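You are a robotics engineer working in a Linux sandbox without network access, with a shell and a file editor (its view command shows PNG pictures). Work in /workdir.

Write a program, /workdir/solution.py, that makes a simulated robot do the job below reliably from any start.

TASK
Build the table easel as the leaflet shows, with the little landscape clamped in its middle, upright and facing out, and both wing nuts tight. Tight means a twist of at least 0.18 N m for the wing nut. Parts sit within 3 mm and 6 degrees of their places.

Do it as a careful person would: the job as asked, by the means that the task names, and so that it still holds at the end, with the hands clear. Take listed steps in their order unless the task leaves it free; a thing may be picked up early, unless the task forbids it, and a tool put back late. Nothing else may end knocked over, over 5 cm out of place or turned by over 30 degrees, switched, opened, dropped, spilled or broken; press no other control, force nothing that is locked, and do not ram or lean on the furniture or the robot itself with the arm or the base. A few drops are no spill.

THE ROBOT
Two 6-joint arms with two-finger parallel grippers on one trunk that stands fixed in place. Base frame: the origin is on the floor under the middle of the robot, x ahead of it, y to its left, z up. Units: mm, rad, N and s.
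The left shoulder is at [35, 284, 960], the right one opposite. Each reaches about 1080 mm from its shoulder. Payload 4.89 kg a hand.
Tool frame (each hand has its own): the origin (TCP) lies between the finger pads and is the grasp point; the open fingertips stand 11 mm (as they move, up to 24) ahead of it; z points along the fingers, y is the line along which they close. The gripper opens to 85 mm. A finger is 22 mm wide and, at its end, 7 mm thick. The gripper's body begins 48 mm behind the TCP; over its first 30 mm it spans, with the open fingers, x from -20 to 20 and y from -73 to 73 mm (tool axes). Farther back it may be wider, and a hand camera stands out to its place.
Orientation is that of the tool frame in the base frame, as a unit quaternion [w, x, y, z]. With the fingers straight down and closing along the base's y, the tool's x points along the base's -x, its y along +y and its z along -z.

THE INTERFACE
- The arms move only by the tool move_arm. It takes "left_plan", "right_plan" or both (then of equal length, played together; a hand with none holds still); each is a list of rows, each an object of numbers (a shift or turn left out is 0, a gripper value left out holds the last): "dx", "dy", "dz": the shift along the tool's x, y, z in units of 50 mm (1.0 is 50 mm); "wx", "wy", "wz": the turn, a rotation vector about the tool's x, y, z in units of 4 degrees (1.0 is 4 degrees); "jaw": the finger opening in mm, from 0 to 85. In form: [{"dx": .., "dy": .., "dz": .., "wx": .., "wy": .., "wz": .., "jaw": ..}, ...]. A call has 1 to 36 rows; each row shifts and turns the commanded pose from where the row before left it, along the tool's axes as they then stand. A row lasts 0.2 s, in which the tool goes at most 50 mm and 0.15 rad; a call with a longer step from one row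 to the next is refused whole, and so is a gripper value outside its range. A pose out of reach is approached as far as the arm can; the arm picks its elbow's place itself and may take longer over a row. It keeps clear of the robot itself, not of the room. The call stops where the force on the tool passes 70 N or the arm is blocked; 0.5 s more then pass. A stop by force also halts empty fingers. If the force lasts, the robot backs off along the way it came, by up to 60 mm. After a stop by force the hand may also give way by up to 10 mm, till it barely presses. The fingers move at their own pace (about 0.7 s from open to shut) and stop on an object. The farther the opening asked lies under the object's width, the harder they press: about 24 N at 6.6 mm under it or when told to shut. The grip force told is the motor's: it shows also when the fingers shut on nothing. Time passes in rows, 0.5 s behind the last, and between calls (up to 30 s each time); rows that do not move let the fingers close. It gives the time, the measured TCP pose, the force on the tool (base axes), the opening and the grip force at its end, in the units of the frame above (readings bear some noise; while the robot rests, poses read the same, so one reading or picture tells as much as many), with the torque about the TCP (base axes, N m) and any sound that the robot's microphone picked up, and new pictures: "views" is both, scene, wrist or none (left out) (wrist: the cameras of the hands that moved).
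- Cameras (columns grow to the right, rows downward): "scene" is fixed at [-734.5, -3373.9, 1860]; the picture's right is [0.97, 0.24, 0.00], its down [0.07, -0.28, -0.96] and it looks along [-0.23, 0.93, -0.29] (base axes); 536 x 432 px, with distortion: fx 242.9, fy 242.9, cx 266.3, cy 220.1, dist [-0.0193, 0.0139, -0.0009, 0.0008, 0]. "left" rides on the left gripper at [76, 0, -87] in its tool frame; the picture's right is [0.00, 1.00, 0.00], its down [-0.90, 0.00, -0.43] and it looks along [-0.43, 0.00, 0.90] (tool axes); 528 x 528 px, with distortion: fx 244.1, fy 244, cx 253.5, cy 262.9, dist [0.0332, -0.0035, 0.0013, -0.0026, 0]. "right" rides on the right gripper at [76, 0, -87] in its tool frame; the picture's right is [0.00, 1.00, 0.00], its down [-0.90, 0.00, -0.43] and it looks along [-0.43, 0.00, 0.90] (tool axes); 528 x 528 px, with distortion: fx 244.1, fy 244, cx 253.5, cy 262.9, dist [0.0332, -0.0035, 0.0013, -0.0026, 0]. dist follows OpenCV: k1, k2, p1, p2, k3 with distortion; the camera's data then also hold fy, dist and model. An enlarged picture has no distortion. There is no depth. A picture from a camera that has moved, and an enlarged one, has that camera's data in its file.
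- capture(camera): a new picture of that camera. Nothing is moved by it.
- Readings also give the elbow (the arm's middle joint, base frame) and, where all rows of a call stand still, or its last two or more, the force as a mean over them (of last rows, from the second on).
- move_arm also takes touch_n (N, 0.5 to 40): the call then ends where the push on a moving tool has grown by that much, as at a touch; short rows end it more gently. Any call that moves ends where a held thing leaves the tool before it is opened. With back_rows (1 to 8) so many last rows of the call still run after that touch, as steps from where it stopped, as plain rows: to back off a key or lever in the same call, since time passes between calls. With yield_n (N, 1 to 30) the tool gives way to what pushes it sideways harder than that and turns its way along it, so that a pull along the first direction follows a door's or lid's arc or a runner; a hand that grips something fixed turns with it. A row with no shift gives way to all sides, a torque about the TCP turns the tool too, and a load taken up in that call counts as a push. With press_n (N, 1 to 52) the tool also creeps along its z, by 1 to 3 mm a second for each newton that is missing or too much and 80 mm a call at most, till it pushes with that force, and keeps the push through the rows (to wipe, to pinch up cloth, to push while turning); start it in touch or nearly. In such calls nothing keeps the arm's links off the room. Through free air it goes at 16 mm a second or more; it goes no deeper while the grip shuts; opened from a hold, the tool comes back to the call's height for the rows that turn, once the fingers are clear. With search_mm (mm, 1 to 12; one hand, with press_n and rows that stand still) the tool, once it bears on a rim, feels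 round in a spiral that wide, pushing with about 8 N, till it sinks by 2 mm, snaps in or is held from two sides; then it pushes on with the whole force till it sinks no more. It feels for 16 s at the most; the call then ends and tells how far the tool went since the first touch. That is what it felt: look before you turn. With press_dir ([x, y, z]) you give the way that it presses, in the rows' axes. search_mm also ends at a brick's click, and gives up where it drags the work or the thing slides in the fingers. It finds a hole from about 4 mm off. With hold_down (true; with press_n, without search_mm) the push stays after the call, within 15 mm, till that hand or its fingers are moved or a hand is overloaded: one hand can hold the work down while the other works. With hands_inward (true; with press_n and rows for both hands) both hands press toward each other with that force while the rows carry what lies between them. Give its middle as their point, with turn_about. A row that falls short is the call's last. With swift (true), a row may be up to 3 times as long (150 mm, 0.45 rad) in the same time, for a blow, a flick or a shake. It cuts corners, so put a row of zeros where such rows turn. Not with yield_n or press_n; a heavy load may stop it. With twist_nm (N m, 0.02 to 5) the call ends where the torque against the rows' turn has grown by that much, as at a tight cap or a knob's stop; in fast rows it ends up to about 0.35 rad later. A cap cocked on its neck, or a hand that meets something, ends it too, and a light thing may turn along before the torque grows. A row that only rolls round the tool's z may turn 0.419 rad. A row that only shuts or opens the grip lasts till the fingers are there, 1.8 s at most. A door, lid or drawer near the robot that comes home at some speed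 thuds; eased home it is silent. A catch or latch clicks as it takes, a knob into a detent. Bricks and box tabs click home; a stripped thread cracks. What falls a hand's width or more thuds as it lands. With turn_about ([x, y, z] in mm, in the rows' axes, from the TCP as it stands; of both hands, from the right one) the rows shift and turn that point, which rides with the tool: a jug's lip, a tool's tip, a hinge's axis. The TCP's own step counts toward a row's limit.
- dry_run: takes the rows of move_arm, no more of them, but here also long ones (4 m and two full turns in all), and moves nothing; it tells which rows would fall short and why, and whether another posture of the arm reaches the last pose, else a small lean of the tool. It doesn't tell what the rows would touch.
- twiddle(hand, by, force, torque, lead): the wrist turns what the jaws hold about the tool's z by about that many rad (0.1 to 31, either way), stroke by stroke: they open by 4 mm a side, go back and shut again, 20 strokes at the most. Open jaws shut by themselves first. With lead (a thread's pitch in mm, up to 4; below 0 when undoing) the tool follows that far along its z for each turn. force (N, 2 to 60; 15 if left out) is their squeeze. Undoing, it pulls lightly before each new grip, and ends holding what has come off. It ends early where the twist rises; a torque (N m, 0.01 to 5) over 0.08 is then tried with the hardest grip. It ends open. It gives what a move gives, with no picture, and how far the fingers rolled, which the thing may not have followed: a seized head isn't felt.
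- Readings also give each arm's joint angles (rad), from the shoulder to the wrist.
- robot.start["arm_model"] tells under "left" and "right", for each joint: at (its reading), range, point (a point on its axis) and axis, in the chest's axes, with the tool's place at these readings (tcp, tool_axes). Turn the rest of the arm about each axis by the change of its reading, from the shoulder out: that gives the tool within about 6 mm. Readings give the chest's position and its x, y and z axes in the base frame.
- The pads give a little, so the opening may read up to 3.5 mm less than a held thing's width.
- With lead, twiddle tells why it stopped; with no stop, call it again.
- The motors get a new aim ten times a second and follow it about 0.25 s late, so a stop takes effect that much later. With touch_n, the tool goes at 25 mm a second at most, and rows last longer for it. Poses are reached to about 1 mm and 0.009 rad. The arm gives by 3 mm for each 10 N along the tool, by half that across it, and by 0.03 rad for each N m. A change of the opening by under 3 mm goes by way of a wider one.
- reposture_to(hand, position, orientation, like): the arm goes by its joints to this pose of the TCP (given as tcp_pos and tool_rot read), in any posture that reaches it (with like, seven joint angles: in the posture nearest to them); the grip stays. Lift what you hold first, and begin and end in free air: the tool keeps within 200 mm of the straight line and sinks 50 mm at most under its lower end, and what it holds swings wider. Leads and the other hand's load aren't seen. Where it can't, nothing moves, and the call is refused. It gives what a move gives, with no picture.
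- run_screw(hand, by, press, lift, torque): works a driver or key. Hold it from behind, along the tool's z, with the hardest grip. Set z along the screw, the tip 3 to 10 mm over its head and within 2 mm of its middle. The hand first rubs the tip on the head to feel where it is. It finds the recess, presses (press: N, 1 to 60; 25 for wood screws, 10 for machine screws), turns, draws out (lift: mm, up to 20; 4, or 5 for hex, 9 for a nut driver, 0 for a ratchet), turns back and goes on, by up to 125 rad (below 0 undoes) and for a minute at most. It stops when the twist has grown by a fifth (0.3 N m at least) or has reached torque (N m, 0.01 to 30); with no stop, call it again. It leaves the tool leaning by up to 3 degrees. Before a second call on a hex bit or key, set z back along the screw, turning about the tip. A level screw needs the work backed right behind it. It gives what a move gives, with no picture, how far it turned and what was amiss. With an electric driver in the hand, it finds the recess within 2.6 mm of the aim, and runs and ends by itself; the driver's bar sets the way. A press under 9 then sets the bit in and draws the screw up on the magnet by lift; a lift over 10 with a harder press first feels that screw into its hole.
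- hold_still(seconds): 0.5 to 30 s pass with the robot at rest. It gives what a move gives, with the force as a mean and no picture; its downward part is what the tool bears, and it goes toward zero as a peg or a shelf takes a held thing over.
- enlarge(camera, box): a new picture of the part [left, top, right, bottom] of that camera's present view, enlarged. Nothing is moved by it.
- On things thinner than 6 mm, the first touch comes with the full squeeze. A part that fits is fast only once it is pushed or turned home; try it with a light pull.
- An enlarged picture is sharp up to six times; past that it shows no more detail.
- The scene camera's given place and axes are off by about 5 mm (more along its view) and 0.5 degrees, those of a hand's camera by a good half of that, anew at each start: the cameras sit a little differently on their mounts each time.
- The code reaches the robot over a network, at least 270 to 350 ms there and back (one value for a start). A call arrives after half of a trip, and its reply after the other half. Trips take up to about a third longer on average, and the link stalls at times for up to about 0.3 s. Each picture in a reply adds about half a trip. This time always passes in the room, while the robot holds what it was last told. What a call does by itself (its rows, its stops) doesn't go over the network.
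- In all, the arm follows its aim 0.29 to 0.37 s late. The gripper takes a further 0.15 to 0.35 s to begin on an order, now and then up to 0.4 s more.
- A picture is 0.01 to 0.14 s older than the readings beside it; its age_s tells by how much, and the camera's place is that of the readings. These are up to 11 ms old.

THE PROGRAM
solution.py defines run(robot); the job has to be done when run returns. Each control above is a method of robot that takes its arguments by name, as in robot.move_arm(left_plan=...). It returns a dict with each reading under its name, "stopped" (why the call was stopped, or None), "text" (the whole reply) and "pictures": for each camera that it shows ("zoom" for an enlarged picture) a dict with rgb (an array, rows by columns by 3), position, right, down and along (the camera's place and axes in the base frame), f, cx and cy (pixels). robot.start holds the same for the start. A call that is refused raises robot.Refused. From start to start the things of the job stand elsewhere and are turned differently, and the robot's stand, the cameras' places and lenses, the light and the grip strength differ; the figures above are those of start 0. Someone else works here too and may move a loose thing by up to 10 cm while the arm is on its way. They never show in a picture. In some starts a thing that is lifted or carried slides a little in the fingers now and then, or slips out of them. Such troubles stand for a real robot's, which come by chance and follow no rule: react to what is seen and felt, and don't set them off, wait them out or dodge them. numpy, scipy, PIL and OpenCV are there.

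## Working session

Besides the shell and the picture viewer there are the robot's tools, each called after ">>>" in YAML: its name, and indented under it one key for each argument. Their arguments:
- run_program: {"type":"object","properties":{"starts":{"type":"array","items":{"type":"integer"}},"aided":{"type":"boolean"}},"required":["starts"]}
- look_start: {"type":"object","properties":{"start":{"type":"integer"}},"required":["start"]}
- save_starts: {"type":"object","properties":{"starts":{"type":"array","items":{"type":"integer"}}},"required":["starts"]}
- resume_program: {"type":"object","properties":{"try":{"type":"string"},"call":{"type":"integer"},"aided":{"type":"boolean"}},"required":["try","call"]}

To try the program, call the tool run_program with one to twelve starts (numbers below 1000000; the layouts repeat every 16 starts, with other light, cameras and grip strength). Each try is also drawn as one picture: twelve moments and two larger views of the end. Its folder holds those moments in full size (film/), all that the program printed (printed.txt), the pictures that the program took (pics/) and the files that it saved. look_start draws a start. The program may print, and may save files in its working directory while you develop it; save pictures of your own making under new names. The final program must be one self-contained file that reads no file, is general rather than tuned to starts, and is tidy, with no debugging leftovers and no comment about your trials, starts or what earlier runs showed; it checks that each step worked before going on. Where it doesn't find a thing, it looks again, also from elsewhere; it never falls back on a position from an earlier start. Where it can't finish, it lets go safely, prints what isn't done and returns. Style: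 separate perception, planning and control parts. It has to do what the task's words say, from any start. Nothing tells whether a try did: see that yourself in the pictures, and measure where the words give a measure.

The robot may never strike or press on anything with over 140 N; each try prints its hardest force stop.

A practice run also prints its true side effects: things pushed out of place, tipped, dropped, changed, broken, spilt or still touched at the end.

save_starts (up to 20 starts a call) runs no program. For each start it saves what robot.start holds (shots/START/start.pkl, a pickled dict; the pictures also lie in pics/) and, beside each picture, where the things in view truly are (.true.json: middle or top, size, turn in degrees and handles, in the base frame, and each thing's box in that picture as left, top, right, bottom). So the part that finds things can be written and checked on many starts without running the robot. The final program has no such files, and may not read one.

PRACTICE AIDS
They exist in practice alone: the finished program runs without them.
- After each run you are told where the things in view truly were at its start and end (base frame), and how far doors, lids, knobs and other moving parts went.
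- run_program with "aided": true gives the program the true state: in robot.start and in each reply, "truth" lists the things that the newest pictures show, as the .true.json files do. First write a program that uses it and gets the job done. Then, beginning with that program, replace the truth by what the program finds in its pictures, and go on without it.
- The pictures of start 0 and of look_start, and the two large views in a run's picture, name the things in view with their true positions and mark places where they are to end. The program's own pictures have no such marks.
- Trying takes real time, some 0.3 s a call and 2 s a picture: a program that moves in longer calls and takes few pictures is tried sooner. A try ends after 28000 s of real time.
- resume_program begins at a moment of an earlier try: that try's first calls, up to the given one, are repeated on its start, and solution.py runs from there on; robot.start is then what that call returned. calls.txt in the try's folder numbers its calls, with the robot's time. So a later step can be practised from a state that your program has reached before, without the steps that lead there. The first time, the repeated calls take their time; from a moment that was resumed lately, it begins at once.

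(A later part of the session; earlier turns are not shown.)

```bash
cd /workdir && cat src/a_geometry.py src/f_grips.py
```

```text
import collections
import functools
import itertools
import math

import cv2
import numpy as np
from numpy.linalg import inv
from scipy import ndimage
from scipy.spatial import ConvexHull, cKDTree
from scipy.spatial.transform import Rotation

# ======================================================================================
# Geometry. Poses are 4 x 4 matrices, lengths are in mm, angles in degrees unless noted.
# ======================================================================================

UP = np.array([0.0, 0.0, 1.0])
DEG = math.pi / 180


def shift(x=0.0, y=0.0, z=0.0):
    pose = np.eye(4)
    pose[:3, 3] = x, y, z
    return pose


def raised(pose, height):
    return shift(z=height) @ pose


def twist_pose(twist):
    """Pose from a shift (mm) and a rotation vector (rad)."""
    pose = shift(*twist[:3])
    pose[:3, :3] = cv2.Rodrigues(np.asarray(twist[3:], float))[0]
    return pose


def pose_twist(pose):
    return np.r_[pose[:3, 3], Rotation.from_matrix(pose[:3, :3]).as_rotvec()]


def turn(axis, degrees):
    twist = np.zeros(6)
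    twist[3 + "xyz".index(axis)] = degrees * DEG
    return twist_pose(twist)


def apply(pose, points):
    return np.asarray(points, float) @ pose[:3, :3].T + pose[:3, 3]


def pose_from_axes(axes, origin):
    """Pose with these (slightly rounded) x, y and z axes."""
    u, _, vt = np.linalg.svd(np.array(axes, float).T)
    pose = shift(*origin)
    pose[:3, :3] = u @ vt
    return pose


def unit(v):
    return v / np.maximum(np.linalg.norm(v, axis=-1, keepdims=True), 1e-9)


def heading(pose):
    return math.atan2(pose[1, 0], pose[0, 0]) / DEG


def lean(pose):
    """Angle between the pose's z axis and the vertical."""
    return math.acos(np.clip(pose[2, 2], -1, 1)) / DEG


def pose_slant(tool):
    """Angle between the fingers and straight down."""
    return 180 - lean(tool)


def first(pair):
    return pair[0]


def gap_between(a, b):
    """Distance and angle between two poses."""
    twist = pose_twist(inv(a) @ b)
    return np.linalg.norm(twist[:3]), np.linalg.norm(twist[3:]) / DEG


def spread_out(points, count, worth=1.0):
    """The indices of some points that lie far apart, with a bias toward those of more worth."""
    chosen, apart = [], np.full(len(points), 1e4)
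    while len(chosen) < min(count, len(points)):
        chosen.append(np.argmax(apart * worth))
        apart = np.minimum(apart, np.linalg.norm(points - points[chosen[-1]], axis=1))
    return chosen


def box_corners(xs, ys, zs):
    return np.array(list(itertools.product(xs, ys, zs)), float)


def circle(centre, radius, count=16):
    a = (np.arange(count) + 0.5) * 2 * math.pi / count
    return np.c_[np.cos(a), np.sin(a), 0 * a] * radius + centre


class Solid:
    """A convex body, as the planes n . x + d <= 0."""

    def __init__(self, corners):
        self.corners = np.asarray(corners, float)
        self.planes = np.unique(ConvexHull(self.corners).equations.round(6), axis=0)

    def clearance(self, points):
        """A lower bound of each point's distance; below zero inside."""
        return (points @ self.planes[:, :3].T + self.planes[:, 3]).max(axis=-1)

    def hides(self, points, eye, margin):
        """Which lines of sight pass through the body, grown by the margin."""
        at_point = points @ self.planes[:, :3].T + self.planes[:, 3] - margin
        at_eye = self.planes[:, :3] @ eye + self.planes[:, 3] - margin
        with np.errstate(divide="ignore", invalid="ignore"):
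            crossing = at_point / (at_point - at_eye)
        enter = np.where(at_point > 0, np.where(at_eye > 0, 2.0, crossing), 0.0).max(axis=1)
        leave = np.where((at_point <= 0) & (at_eye > 0), crossing, 1.0).min(axis=1)
        return enter < leave


class Shape:
    """A thing's convex solids, and the edges and round outlines that show in pictures."""

    def __init__(self, spacing=3.0):
        self.spacing = spacing
        self.solids, self.rods = [], []
        self.points, self.tangents = np.zeros((0, 3)), np.zeros((0, 3))
        self.weights = np.zeros(0)
        self.corners = self.low = self.high = None

    def solid(self, corners):
        self.solids.append(Solid(corners))
        self.corners = np.vstack([solid.corners for solid in self.solids])
        self.low, self.high = self.corners.min(axis=0), self.corners.max(axis=0)

    def line(self, a, b, weight=1.0, spacing=None):
        a, b = np.array(a, float), np.array(b, float)
        count = max(1, round(np.linalg.norm(b - a) / (spacing or self.spacing)))
        along = (np.arange(count)[:, None] + 1) / (count + 1)
        self.points = np.vstack([self.points, a + along * (b - a)])
        self.tangents = np.vstack([self.tangents, np.tile(unit(b - a), (count, 1))])
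        self.weights = np.r_[self.weights, np.full(count, weight)]

    def loop(self, corners, weight=1.0, spacing=None):
        for a, b in zip(corners, np.roll(corners, -1, axis=0)):
            self.line(a, b, weight, spacing)

    def tube(self, first, second, weight=1.0):
        """The edges of a prism or frustum between two like polygons."""
        self.loop(first, weight)
        self.loop(second, weight)
        for a, b in zip(first, second):
            self.line(a, b, weight)

    def rod(self, a, b, radius, count):
        """The outline of a cylinder, which depends on where it is seen from."""
        a, b = np.array(a, float), np.array(b, float)
        along = (np.arange(count)[:, None] + 0.5) / count
        self.rods.append((a + along * (b - a), unit(b - a), radius))

    def outline(self, eye):
        """Edge points, tangents and weights that the shape itself leaves in view."""
        points, tangents, weights = [self.points], [self.tangents], [self.weights]
        for centres, axis, radius in self.rods:
            side = unit(np.cross(axis, centres - eye)) * radius
            points += [centres + side, centres - side]
            tangents.append(np.tile(axis, (2 * len(centres), 1)))
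            weights.append(np.ones(2 * len(centres)))
        points, tangents, weights = map(np.concatenate, (points, tangents, weights))
        seen = ~self.hides(points, eye, -0.3)
        return points[seen], tangents[seen], weights[seen]

    def hides(self, points, eye, margin):
        hidden = np.zeros(len(points), bool)
        for solid in self.solids:
            hidden |= solid.hides(points, eye, margin)
        return hidden


# ======================================================================================
# Planning, part 2: grips, and which hand takes a part where.
# ======================================================================================

Grip = collections.namedtuple("Grip", "pose width opening cost mounts")
Carry = collections.namedtuple("Carry", "cost planner grip goal seat")
Flip = collections.namedtuple("Flip", "rest grips release")

STANDOFF = 45.0    # how far back along its fingers a hand stands before and after a grip
LIFT = 40.0        # how far a part is lifted straight up before it is carried
SNUG = -1.0        # clearances are understated near edges; at need, this much will do beside the easel's own parts

# How high over its seat each part must be to be clear of the easel, and from where it leaves that in view.
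ENTRY = {"upright": BASE_TOP - MORTISE_FLOOR, "ledge": STUD_Z - LEDGE_Z, "canvas": LEDGE_TOP - GROOVE_FLOOR,
         "clamp": STUD_Z - SEATS["clamp"][0][2, 3], "rail": STUD_Z - RAIL_Z, "nut": STUD_Z - RAIL_Z - RAIL_TOP}
VIEWPOINT = {"ledge": (0, -60, 14), "canvas": (0, -36, 26), "clamp": (0, -42, 14), "rail": (0, -24, 14), "nut": (0, 0, 36)}
HOVER = collections.defaultdict(lambda: 5.0, canvas=16.0)    # how far over that height it is lined up with its seat
SLIDERS = ("ledge", "clamp")    # the parts that go down over the uprights' shoulders
STROKE = 300       # degrees through which a hand must be free to roll over a nut


def grips_from_above(frame, width, plays, offsets, tilts, cost=0.0, best_tilt=0, flips=(0, 180), mounts=True):
    """Grips that close along the frame's y, with the fingertips down to the frame's origin."""
    grips = []
    for flip, tilt, offset, play in itertools.product(flips, tilts, offsets, plays):
        height = 6 * math.cos(tilt * DEG) + 10 * abs(math.sin(tilt * DEG))
        pose = (frame @ shift(offset, 0, height) @ turn("z", flip) @ POINTING_DOWN @ turn("y", tilt)
                @ shift(z=6 - fingertip_reach(width)))
        price = cost + abs(tilt - best_tilt) / 12 + abs(offset) / 15 + (plays[0] - play) / 10
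        grips.append(Grip(pose, width, width + play, price, mounts))
    return grips


def upright_grips():
    """Slanted grips on a lying upright, with the camera toward its foot; the steepest near its top."""
    frame = shift(0, -5, 88) @ turn("x", -90) @ turn("z", 90)
    return (grips_from_above(frame, 20, (16, 8), (0, -25, -50), (45, 35, 25, 52), best_tilt=45, flips=(0,))
            + grips_from_above(frame, 20, (16, 8), (-94,), (58, 65), -3.0, best_tilt=45, flips=(0,)))


def canvas_grips(depth, tilts, cost):
    """Grips on the canvas's top edge that leave one of its ends in the camera's view."""
    return [grip for yaw in (0, 180) for offsets, more in (((0, 20, 40), (0, 15)), ((-20, -40), ())) for grip in
            grips_from_above(turn("z", yaw) @ shift(z=CANVAS_TOP - depth), CANVAS_DEPTH, (16,), offsets, more + tilts,
                             cost, flips=(0,))]


def nut_grips():
    """Grips on a nut's hub, roughly along its wings, and on the tips of its wings."""
    hub, tips = shift(z=1.8), shift(z=7) @ turn("z", 90)
    return (grips_from_above(hub, HUB, (16, 10), (0,), (0,))
            + grips_from_above(hub, HUB, (16, 10), (0,), (-12, 12, -25, 25), mounts=False)
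            + grips_from_above(tips, WINGSPAN, (14,), (0,), (0, -12, 12, -25, 25), 2.0, mounts=False))


GRIPS = {
    "upright": upright_grips(),
    "ledge": grips_from_above(shift(0, sum(LIP) / 2, GROOVE_FLOOR + 2), LIP[1] - LIP[0], (5.5,), (0,), (0,))
    + grips_from_above(shift(z=5), 53, (14, 8), (0, -25, 25), (0, -20, 20, -40, 40), mounts=False),
    "canvas": canvas_grips(36, (-15, -30, 30), 0.0) + canvas_grips(26, (-15, -30, 30, -45, 45), 2.0),
    "clamp": grips_from_above(shift(z=5), 53, (14, 8), (0, -12, 12), (0, -12, 12, -30, 30)),
    "rail": grips_from_above(shift(z=2), 24, (16, 8), (0, -12, 12), (0, -15, 15, -30, 30)),
    "nut": nut_grips(),
}


def grabs(kind, rest):
    """Any grips on a part that lies low on the table. They serve only to bring it out of a tight place."""
    grips = []
    for yaw in range(0, 180, 30):
        lying = turn("z", yaw) @ rest
        length, width, height = np.ptp(apply(lying, SHAPES[kind].corners), axis=0)
        if max(width, height) < 60:
            offsets = (0,) if kind == "nut" else length * np.array([-0.38, -0.13, 0.13, 0.38])
            grips += grips_from_above(inv(lying) @ shift(z=1.8), width, (8,), offsets, (0, -25, 25, -50, 50), 5.0, mounts=False)
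    return grips


def leaning_grips(frame, width, offsets, slants):
    """Grips with the hand leaning toward the frame's -x, and its camera on either side."""
    return [grip for flip, sign in ((0, 1), (180, -1)) for grip in
            grips_from_above(frame, width, (9,), offsets, sign * np.array(slants), flips=(flip,), mounts=False)]


def nut_flips():
    """A toppled nut is pinched at its wing tips, and let go on its side or so that it falls onto its foot."""
    flips = []
    for rest, tilt in itertools.product(TOPPLED["nut"], (15, 28, 90)):
        release = resting("nut", turn("x", tilt - lean(rest)) @ rest)
        frame = inv(rest) @ shift(0, apply(rest, (0, 0, 14.5))[1], 0.3) @ turn("z", 90)
        grips = leaning_grips(frame, WINGSPAN - 1, (3,), (0, 12, 24, 35, 48, 60))
        if tilt < lean(rest) - 10:
            flips.append(Flip(rest, [grip for grip in grips if pose_slant(release @ grip.pose) < 66], raised(release, 2)))
    return flips


def bar_flips(kind):
    """A toppled bar is stood on its end, and from there laid down the right way up."""
    flips = []
    for rest, yaw in itertools.product(RESTS[kind] + TOPPLED[kind][:-2], (0, 180)):
        lying = turn("z", yaw) @ rest
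        on_end = resting(kind, turn("y", 90) @ lying)
        width = np.ptp(apply(lying, SHAPES[kind].corners)[:, 1])
        grips = leaning_grips(inv(lying) @ shift(z=3), width, (-20, -45), (30, 40, 50, 60))
        flips.append(Flip(on_end, grips, lying) if rest is RESTS[kind][0] else Flip(lying, grips, on_end))
    return flips


FLIPS = {"nut": nut_flips(), **{kind: bar_flips(kind) for kind in ("ledge", "clamp", "rail")}}


def flips_from(kind, pose):
    """The ways to turn a part on from this pose; none if it is the right way up."""
    return [flip for flip in FLIPS.get(kind, ()) if nearest_rest(kind, flip.rest) is nearest_rest(kind, pose)]


def corner_first(side, tilt, inset, depth):
    """An upright over its mortise, tilted (1 is the most) toward a side and away from the hand.

    The lowest corner of its foot lies by the inset within the mortise's walls, and by the depth under its rim.
    """
    return (shift(side * (10 - inset), inset - 7, ENTRY["upright"] - depth)
            @ turn("x", 11 * tilt) @ turn("y", 8 * tilt * side) @ shift(-10 * side, 7, 0))


def entry_stages(kind, seat):
    """A part's poses relative to its seat: where it is looked at, where it hovers, and on until it has entered.

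    An upright fits too closely to be aimed. One corner dips in as far as it goes and slides against the walls,
    and there the upright straightens.
    """
    if kind == "upright":
        stages = ((1, 3.5, -14), (1, 3.5, -2), (1, 3.5, 2.0),
                  (1, -1.7, 3.2), (0.45, -1.7, 4.0), (0.17, -1.3, 6.5), (0, -0.7, 12))
        return [corner_first(np.sign(seat[0, 3] * seat[0, 0]), *stage) for stage in stages]
    depth = STUD_TIP - SHOULDER + 11 if kind in SLIDERS else 6
    return [raised(stage, ENTRY[kind]) for stage in (shift(*VIEWPOINT[kind]), shift(z=HOVER[kind]), shift(z=-depth))]


def turned_seats(kind, seat):
    """The poses of a part that come to the same thing in its seat."""
    yaws = {"upright": (0, 180), "rail": (0, 180), "nut": range(0, 360, 30)}.get(kind, (0,))
    return [seat @ turn("z", yaw) for yaw in yaws]


class Chooser:
    """Weighs the ways in which the hands could bring a part to its seat."""

    def __init__(self, scene, planners):
        self.scene, self.planners = scene, planners

    def path_cost(self, planner, poses, opening, ignore, least=2.0):
        """The cost of straight moves through these tool poses: less for more room and an easier posture."""
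        path = through(poses, 9.0, 4.0)
        joints = planner.arm.trace(path)
        if len(joints) < len(path):
            return math.inf
        room = planner.clearance(joints, hand_spheres(opening), ignore + ["table"], other_aside=True).min()
        if room < least or planner.lowest(joints, opening) < self.scene.table - 0.5:
            return math.inf
        slack = np.minimum(joints - planner.arm.limits[:, 0], planner.arm.limits[:, 1] - joints).min()
        return 4 * ramp(room, 14.0, 2.0) ** 2 + 5 * max(2.0 - room, 0.0) + 3 * ramp(slack, 0.25, 0.0)

    def pick_cost(self, planner, thing, pose, grip):
        """The cost of taking the thing up from a pose, or of setting it down there."""
        tool = pose @ grip.pose
        if planner.arm.solve(tool) is None or pose_slant(tool) > 67 or abs(tool[2, 1]) > 0.1:
            return math.inf
        ignore = [thing, self.scene.holder] if thing is self.scene.canvas else [thing]
        cost = self.path_cost(planner, [tool @ shift(z=-STANDOFF), tool], grip.opening, ignore)
        if cost < math.inf:
            cost += self.path_cost(planner, [tool, raised(tool, LIFT)], grip.width, ignore) / 3
        return cost + grip.cost

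    def mount_cost(self, planner, thing, seat, grip):
        """The cost of bringing the thing down into its seat and of letting go there."""
        goal = self.scene.base.pose @ seat
        tool = goal @ grip.pose
        if not grip.mounts or planner.arm.solve(tool) is None:
            return math.inf
        stages = entry_stages(thing.kind, seat)
        poses = [goal @ stage @ grip.pose for stage in stages[:2] + stages[-1:]] + [tool]
        if thing.kind == "nut":
            stroke = poses[:1] + [tool @ turn("z", angle) for angle in np.linspace(0, STROKE, 4)]
            return self.path_cost(planner, stroke, 60.0, [thing] + self.scene.easel())
        cost = self.path_cost(planner, poses, grip.width, [thing], SNUG)
        if cost < math.inf:
            cost += self.retreat(planner, thing, tool, grip.opening)[0] / 2
        return cost

    def retreat(self, planner, thing, tool, opening):
        """The cost and the end of an open hand's way off a thing: back along its fingers, or else straight up."""
        ends = (0.0, tool @ shift(z=-STANDOFF)), (4.0, raised(tool, STANDOFF))
        return min(((cost + self.path_cost(planner, [tool, end], opening, [thing], SNUG), end) for cost, end in ends),
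                   key=first)

    def hand_cost(self, planner):
        return 0.0 if planner.hand.calibrated else 3.0

    def mountings(self, thing, seat, holds=None):
        """For each (planner, grip) pair that can mount the thing, its cheapest way."""
        ways = []
        for planner, grip in holds or itertools.product(self.planners, GRIPS[thing.kind]):
            cost, turned = min(((self.mount_cost(planner, thing, turned, grip), turned)
                                for turned in turned_seats(thing.kind, seat)), key=first)
            if cost < math.inf:
                ways.append(Carry(cost + self.hand_cost(planner), planner, grip, None, turned))
        return ways

    def best_pick(self, thing, pose, ways, bound=math.inf):
        """The cheapest of these ways for a thing at a pose, if one costs less than the bound. Or None."""
        best = None
        for way in sorted(ways, key=lambda way: way.cost + way.grip.cost):
            if way.cost + way.grip.cost >= bound:
                break
            cost = way.cost + self.pick_cost(way.planner, thing, pose, way.grip)
            if cost < bound:
                best, bound = way._replace(cost=cost), cost
        return best

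    def free_places(self, thing, rest, count):
        """Other poses on the table that leave room around the thing, as unlike each other as can be."""
        scene, points = self.scene, shape_spheres(thing.shape)[::2]
        turns = np.array([turn("z", yaw) @ rest for yaw in range(0, 360, 10)])
        places = np.vstack([shift(*spot) @ turns for spot in scene.spots(thing)])
        places = places[scene.supports(thing, places)]
        if thing.pose is not None:
            places = places[np.abs((places - thing.pose) * (120, 120, 120, 1)).max(axis=(1, 2)) > 30]
        rooms = np.concatenate([scene.gaps(carried(some, points), [thing, "table"]).min(axis=1)
                                for some in np.array_split(places, 1 + len(places) // 500)])
        places, rooms = places[rooms > 14], np.minimum(rooms[rooms > 14], 45)
        marks = carried(places, np.c_[np.eye(3) * 120, np.zeros(3)]).reshape(-1, 12)
        return list(places[spread_out(marks, count, rooms)])

    def relay(self, thing, ways, picks, release):
        """A move of the thing, by one of the picks, to a free place from where one of the ways leads on. Or None."""
        drops = [pick._replace(cost=pick.cost - pick.grip.cost) for pick in picks]
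        best = None
        for place in self.free_places(thing, release, 70) if picks else ():
            risk = max(self.scene.overhang(apply(place, thing.shape.corners)).max(), 0) / 8
            bound = best.cost - risk if best else math.inf
            onward = self.best_pick(thing, settled(thing.kind, place, self.scene.table), ways, bound - picks[0].cost)
            way = onward and self.best_pick(thing, place, drops, bound - onward.cost)
            if way:
                best = way._replace(cost=way.cost + onward.cost + risk, goal=place)
        return best

    def picks(self, thing, grips):
        """The cheapest few ways to take a thing up."""
        picks = [Carry(self.pick_cost(planner, thing, thing.pose, grip) + self.hand_cost(planner), planner, grip, None, None)
                 for planner, grip in itertools.product(self.planners, grips)]
        return sorted((pick for pick in picks if pick.cost < math.inf), key=first)[:8]

    def righting(self, thing, ways):
        """The cheapest carry that turns a toppled thing the right way up, or halfway there. Or None."""
        carries = [self.relay(thing, self.sequels(thing.kind, flip.release, ways), self.picks(thing, flip.grips), flip.release)
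                   for flip in flips_from(thing.kind, thing.pose)]
        return min(filter(None, carries), key=first, default=None)

    def sequels(self, kind, release, ways):
        """What can follow when a part is let go so: a flip, or else these ways into a seat or a move on the table."""
        flips = flips_from(kind, release)
        grips = [grip for flip in flips for grip in flip.grips] or GRIPS[kind]
        return [Carry(8.0, planner, grip, None, None) for planner in self.planners for grip in grips] + ([] if flips else ways)

    def choose(self, thing, ways):
        """The next carry of a thing, or None."""
        if not ways:
            return None
        carry = self.righting(thing, ways) if flips_from(thing.kind, thing.pose) else self.forwarding(thing, ways)
        return carry or self.relay(thing, self.sequels(thing.kind, thing.rest, ways),
                                   self.picks(thing, grabs(thing.kind, thing.rest)), thing.rest)

    def forwarding(self, thing, ways):
        """The cheapest carry of a thing: into a seat by one of these ways, or else to a better place. Or None."""
        direct = self.best_pick(thing, thing.pose, ways)
        if direct is None or direct.cost > min(way.cost + way.grip.cost for way in ways) + 8:
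            relay = self.relay(thing, ways, self.picks(thing, GRIPS[thing.kind]), thing.rest)
            if relay and (direct is None or relay.cost + 4 < direct.cost):
                return relay
        return direct

    def next_carry(self, kind):
        """Which loose part of a kind to take next and how, so that all of them get mounted most easily."""
        loose = [thing for thing in self.scene.of_kind(kind) if thing.seat is None]
        ways = [self.mountings(loose[0], seat) for seat in self.scene.open_seats(kind)]
        plans = [[(thing, self.choose(thing, way)) for thing, way in zip(order, ways)]
                 for order in itertools.permutations(loose)]

        def cost(step):
            return 100.0 if step[1] is None else step[1].cost + 4 * (step[1].seat is None)

        return min(min(plans, key=lambda plan: sum(map(cost, plan))), key=cost)

    def onward(self, planner, may_mount):
        """Where to take the thing that a hand holds: into a seat, or else onto the table. Or None."""
        thing, grip = planner.hand.load, planner.hand.hold
        seats = self.scene.open_seats(thing.kind)
        ways = [way for seat in seats if may_mount for way in self.mountings(thing, seat, [(planner, grip)])]
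        if ways:
            return min(ways, key=first)
        ways = [way for seat in seats for way in self.mountings(thing, seat)]
        relay = self.relay(thing, ways, [Carry(0.0, planner, grip, None, None)], thing.rest)
        drops = (Carry(self.pick_cost(planner, thing, place, grip), planner, grip, place, None)
                 for place in self.free_places(thing, thing.rest, 150))
        return relay or next((drop for drop in drops if drop.cost < math.inf), None)
```

```bash
cd /workdir && cat src/j_job.py
```

```text
# ======================================================================================
# Control, part 4: the steps of the job.
# ======================================================================================

ORDER = ("upright", "ledge", "canvas", "clamp", "rail", "nut")
BEARS_ON = {"upright": (), "ledge": ("upright",), "canvas": ("ledge",), "clamp": ("upright", "canvas"),
            "rail": ("upright", "clamp"), "nut": ("rail",)}
NUDGES = ((0, 0), (0, 0), (0, -1), (1, 0), (0, 1), (-1, 0))    # mm along the seat's x and y, try after try
SEATED = 2.8    # mm over its seat at which a part counts as down
STAYS = {"upright": 18.0, "ledge": math.inf, "clamp": math.inf}    # and up to which it stays in if it is let go


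class Builder:
    """Takes the parts up and mounts them, in the leaflet's order."""

    ROUNDS = 14      # carries allowed for one part
    SETBACKS = 5     # and how many of them may go wrong

    def __init__(self, robot):
        self.rig = Rig(robot)
        self.scene = self.rig.scene
        self.looker = Looker(self.rig)
        self.chooser = Chooser(self.scene, self.rig.planners)
        self.faults = []

    def holder(self):
        """The planner of the hand that holds a part, or None."""
        return next((planner for planner in self.rig.planners if planner.hand.load), None)

    def approach(self, thing, carry):
        """Bring the open hand to stand before the thing. Returns whether it still lies as was planned for."""
        planner, grip = carry.planner, carry.grip
        self.rig.go(planner, thing.pose @ grip.pose @ shift(z=-STANDOFF), grip.opening)
        return (self.looker.check_loose(planner, thing)
                and self.chooser.pick_cost(planner, thing, thing.pose, grip) < math.inf)

    def grasp(self, thing, hand, grip):
        """Close the hand on the thing before which it stands."""
        tool, before = thing.pose @ grip.pose, hand.aim
        hand.line(between(before, tool, 9.0, 180)[1])
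        least = HUB / 2 if thing.kind == "nut" and not grip.mounts else grip.width - 4.5
        if hand.feel(tool, 5.0, 4.0) > 4.0 or not least < hand.grip(0.0) < grip.width + 2.0:
            hand.grip(grip.opening)
            hand.line(before, 8.0)
            raise Trouble(f"the fingers missed the {thing.kind}")
        along = (inv(hand.tool) @ thing.pose - inv(grip.pose))[:3, 3]
        hand.load, hand.hold = thing, grip._replace(pose=grip.pose @ shift(-along[0], 0, -along[2]), width=hand.opening)
        thing.pose = thing.seat = None
        self.scene.holder_empty |= thing is self.scene.canvas

    def release(self, planner):
        """Open the hand and take it off its part."""
        hand, thing = planner.hand, planner.hand.load
        thing.pose, hand.load = hand.tool @ hand.held, None
        hand.grip(hand.hold.opening)
        hand.line(self.chooser.retreat(planner, thing, hand.aim, hand.hold.opening)[1], 8.0)

    def fetch(self, kind):
        """Take up the next part of a kind. Returns what to do with it, or None if things lie otherwise by now."""
        for thing in self.scene.of_kind(kind):
            if thing.pose is None:
                self.looker.relocate(self.rig.surveyor(), thing, self.scene.base.middle)
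                return None
        thing, carry = self.chooser.next_carry(kind)
        if carry is None:
            self.looker.relocate(self.rig.surveyor(), thing, thing.middle)
            raise Trouble(f"no hand can get at the {kind}")
        hand = carry.planner.hand
        if not hand.calibrated:
            self.looker.calibrate(carry.planner)
        if not self.approach(thing, carry):
            return None
        self.grasp(thing, hand, carry.grip)
        hand.line(raised(hand.aim, LIFT), 8.0)
        return carry

    def set_down(self, carry):
        """Put the held part on the table."""
        planner, hand = carry.planner, carry.planner.hand
        thing, hold = hand.load, hand.hold
        self.rig.go(planner, raised(carry.goal, LIFT) @ hold.pose)
        seen = self.looker.fit_load(hand, [hand.picture()]) > 0.5
        if not seen:
            hand.hold = hold
        if hand.feel(raised(carry.goal, 5) @ hand.hold.pose, 3.0, 5.0) > 2.5 and seen:
            self.scene.shunned.append(carry.goal[:3, 3])
            hand.line(raised(carry.goal, LIFT) @ hand.hold.pose, 8.0)
            raise Trouble(f"something lies where the {thing.kind} was to be put")
        hand.feel(raised(carry.goal, -8) @ hand.hold.pose, 2.5, 1.0)
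        self.release(planner)
        self.scene.put(thing, settled(thing.kind, carry.goal, self.scene.table))
        self.looker.check_loose(planner, thing)

    def sight(self, planner, seat):
        """Look at the held part and at where it is to go. Returns the pose that it should end in."""
        hand, kind = planner.hand, planner.hand.load.kind
        entry = raised(self.scene.base.pose @ seat, ENTRY[kind])
        views, corners = [hand.picture()], hand.load.shape.corners
        held, low = apply(hand.tool @ hand.held, corners), corners[:, 2] <= LEDGE_TOP
        in_view = views[0].shows(held) & (corners[:, 2] <= CANVAS_TOP)
        views.append(hand.close_up(np.vstack([held[low | in_view], apply(entry, corners[low])]), 25.0))
        if self.looker.fit_load(hand, views) < 0.4:
            raise Askew(f"the {kind} does not sit in the fingers as it should")
        if self.looker.fit_easel(hand, views, BEARS_ON[kind]) < 0.35:
            self.looker.relocate_easel()
            raise Trouble("the easel was not where it had been")
        goal = self.scene.seat_pose(kind, seat, views[0].eye)
        return self.looker.fit_stud(hand, goal, views[1:]) if kind == "nut" else goal

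    def enter(self, hand, tools):
        """Feel the held part through these tool poses, from the first on. Returns whether it went in."""
        if hand.load.kind != "upright":
            return hand.follow(through(tools, 1.1, 2.0)[1:], touch_n=3.0) and hand.force[2] < 3
        deeper = 4.0 - hand.feel(raised(tools[1], -4.0), 2.0, 0.7)
        tools = [hand.aim] + [raised(tool, -deeper) for tool in tools[2:]]
        return hand.follow(through(tools, 2.5, 2.0), touch_n=10.0) and hand.force[2] < 3

    def lower(self, hand, goal):
        """Take a part that has entered down to its seat. Returns how far over it the part bears on something."""
        for nudge in NUDGES:
            tool = goal @ shift(*nudge) @ hand.hold.pose
            if hand.tool[2, 3] > tool[2, 3] + 7:
                hand.feel(raised(tool, 4), 8.0, 3.0)
            if hand.tool[2, 3] < tool[2, 3] + 7:
                hand.feel(raised(tool, -5), 5.0, 1.0)
            height = hand.tool[2, 3] - tool[2, 3]
            if height < -SEATED and not hand.stopped:
                height = math.inf
            if height < SEATED:
                break
            if hand.load.kind != "upright":
                self.looker.fit_load(hand, [hand.picture()])
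            hand.line(raised(goal, (hand.tool @ hand.held)[2, 3] - goal[2, 3] + 3) @ hand.hold.pose, 3.0, 2.0)
        return height

    def withdraw(self, hand, goal):
        """Draw a part straight up off the easel. Returns False, with the part pushed back, if the easel clings to it."""
        tool = goal @ hand.hold.pose
        depth = ENTRY[hand.load.kind] + tool[2, 3] - hand.tool[2, 3]
        clear = raised(hand.aim, max(depth, 0) + HOVER[hand.load.kind])
        drawn = hand.line(clear, 5.0) if depth < 5 else hand.feel(clear, 4.0, 3.0) < 3
        if drawn and hand.rest()[2] > -3.0:
            return True
        hand.feel(raised(tool, -5), 12.0, 2.0)
        return False

    def insert(self, carry):
        """Bring the held part into its seat, or else back to where it is clear of the easel."""
        planner, hand, seat = carry.planner, carry.planner.hand, carry.seat
        kind = hand.load.kind
        stages = entry_stages(kind, seat)
        self.rig.go(planner, self.scene.base.pose @ seat @ stages[0] @ hand.hold.pose)
        for nudge in np.multiply(NUDGES, 2 if kind in SLIDERS else 1):
            goal = self.sight(planner, seat)
            tools = [goal @ shift(*nudge) @ stage @ hand.hold.pose for stage in stages]
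            hand.line(tools[1], 10.0)
            if kind == "nut":
                wrench = Wrench(hand, goal @ shift(*nudge))
                if wrench.catch():
                    return self.fasten(hand, wrench, seat)
            elif (self.enter(hand, tools[1:]) and self.lower(hand, goal) < STAYS.get(kind, SEATED)
                  or not self.withdraw(hand, goal)):
                return self.leave(planner, goal, seat)
            hand.line(tools[0], 6.0, 3.0)
        raise Trouble(f"the {kind} does not go in")

    def leave(self, planner, goal, seat):
        """Let go of a part in its seat and see how it sits there; grip it again and put it right if need be."""
        hand, part, grip = planner.hand, planner.hand.load, planner.hand.hold
        for tries_left in (2, 1, 0):
            self.release(planner)
            part.pose, part.seat = goal, seat
            off = self.looker.fit_mounted(hand, part)
            if off is None:
                part.seat = None
                return self.looker.relocate(planner, part, goal[:3, 3])
            if off[2] < 2.0 and (part.kind != "canvas" or abs(off[0]) < 1.5):
                return None
            if not tries_left:
                return self.faults.append(f"the {part.kind} does not sit quite in its place")
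            goal = self.scene.seat_pose(part.kind, seat, goal[:3, 3])
            self.grasp(part, hand, grip)
            if part.kind == "canvas":
                hand.line(raised(hand.aim, 3.0))
                hand.line(raised(goal, max(off[2], 0) + 3.0) @ hand.hold.pose, 3.0)
            self.lower(hand, goal)

    def fasten(self, hand, wrench, seat):
        """Tighten a nut that has caught, and take the hand off it."""
        nut, hand.load = hand.load, None
        try:
            wrench.tighten()
        finally:
            hand.grip(wrench.OPEN)
            hand.line(raised(hand.aim, STANDOFF), 8.0)
        nut.pose, nut.seat = wrench.seat @ turn("z", -wrench.angle), seat
        if wrench.height > 3.0:
            self.faults.append("a nut has jammed above the rail")

    def recover(self, planner):
        """Find the part that has slipped out of a hand."""
        hand = planner.hand
        thing, hand.load = hand.load, None
        hand.grip(hand.hold.opening)
        self.looker.relocate(planner, thing, (hand.tool @ hand.held)[:3, 3])

    def advance(self, kind, may_mount):
        """One carry of a part of this kind: into a seat, or to a better place on the table."""
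        try:
            carry = self.chooser.onward(self.holder(), may_mount) if self.holder() else self.fetch(kind)
            if carry and carry.seat is None:
                self.set_down(carry)
            elif carry:
                self.insert(carry)
                if kind == "canvas":
                    self.looker.check_facing(carry.planner)
        except Slipped as trouble:
            print(trouble)
            self.recover(self.holder())

    def mount(self, kind):
        """Bring one more part of a kind into a free seat."""
        open_seats, setbacks, may_mount = len(self.scene.open_seats(kind)), 0, True
        for _ in range(self.ROUNDS):
            try:
                self.advance(kind, may_mount)
            except Trouble as trouble:
                print(trouble)
                setbacks += 1
                may_mount = setbacks % 2 == 1 and not isinstance(trouble, Askew)
            if len(self.scene.open_seats(kind)) < open_seats:
                return
            if setbacks > self.SETBACKS:
                break
        raise Trouble(f"the {kind} could not be mounted")

    def build(self):
        self.looker.survey()
        self.scene.face_out()
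        for kind in ORDER:
            while self.scene.open_seats(kind):
                self.mount(kind)

    def put_away(self):
        """Take what is still held to a free place on the table."""
        if self.holder():
            self.advance(self.holder().hand.load.kind, False)

    def let_go(self):
        """Lower what is still held straight down, till it touches, and open the hand."""
        planner = self.holder()
        if planner:
            hand = planner.hand
            hand.feel(raised(hand.aim, self.scene.table - hand.tool[2, 3]), 3.0, 5.0)
            self.release(planner)

    def park(self):
        for planner in self.rig.planners:
            self.rig.park(planner)


def run(robot):
    builder = Builder(robot)
    for step in builder.build, builder.put_away, builder.put_away, builder.let_go, builder.park:
        try:
            step()
        except (Trouble, robot.Refused) as trouble:
            print(trouble)
    faults = builder.faults + [f"{kind} not mounted" for kind in ORDER for _ in builder.scene.open_seats(kind)]
    print("Not done: " + "; ".join(faults) if faults else "The easel is built.")
```

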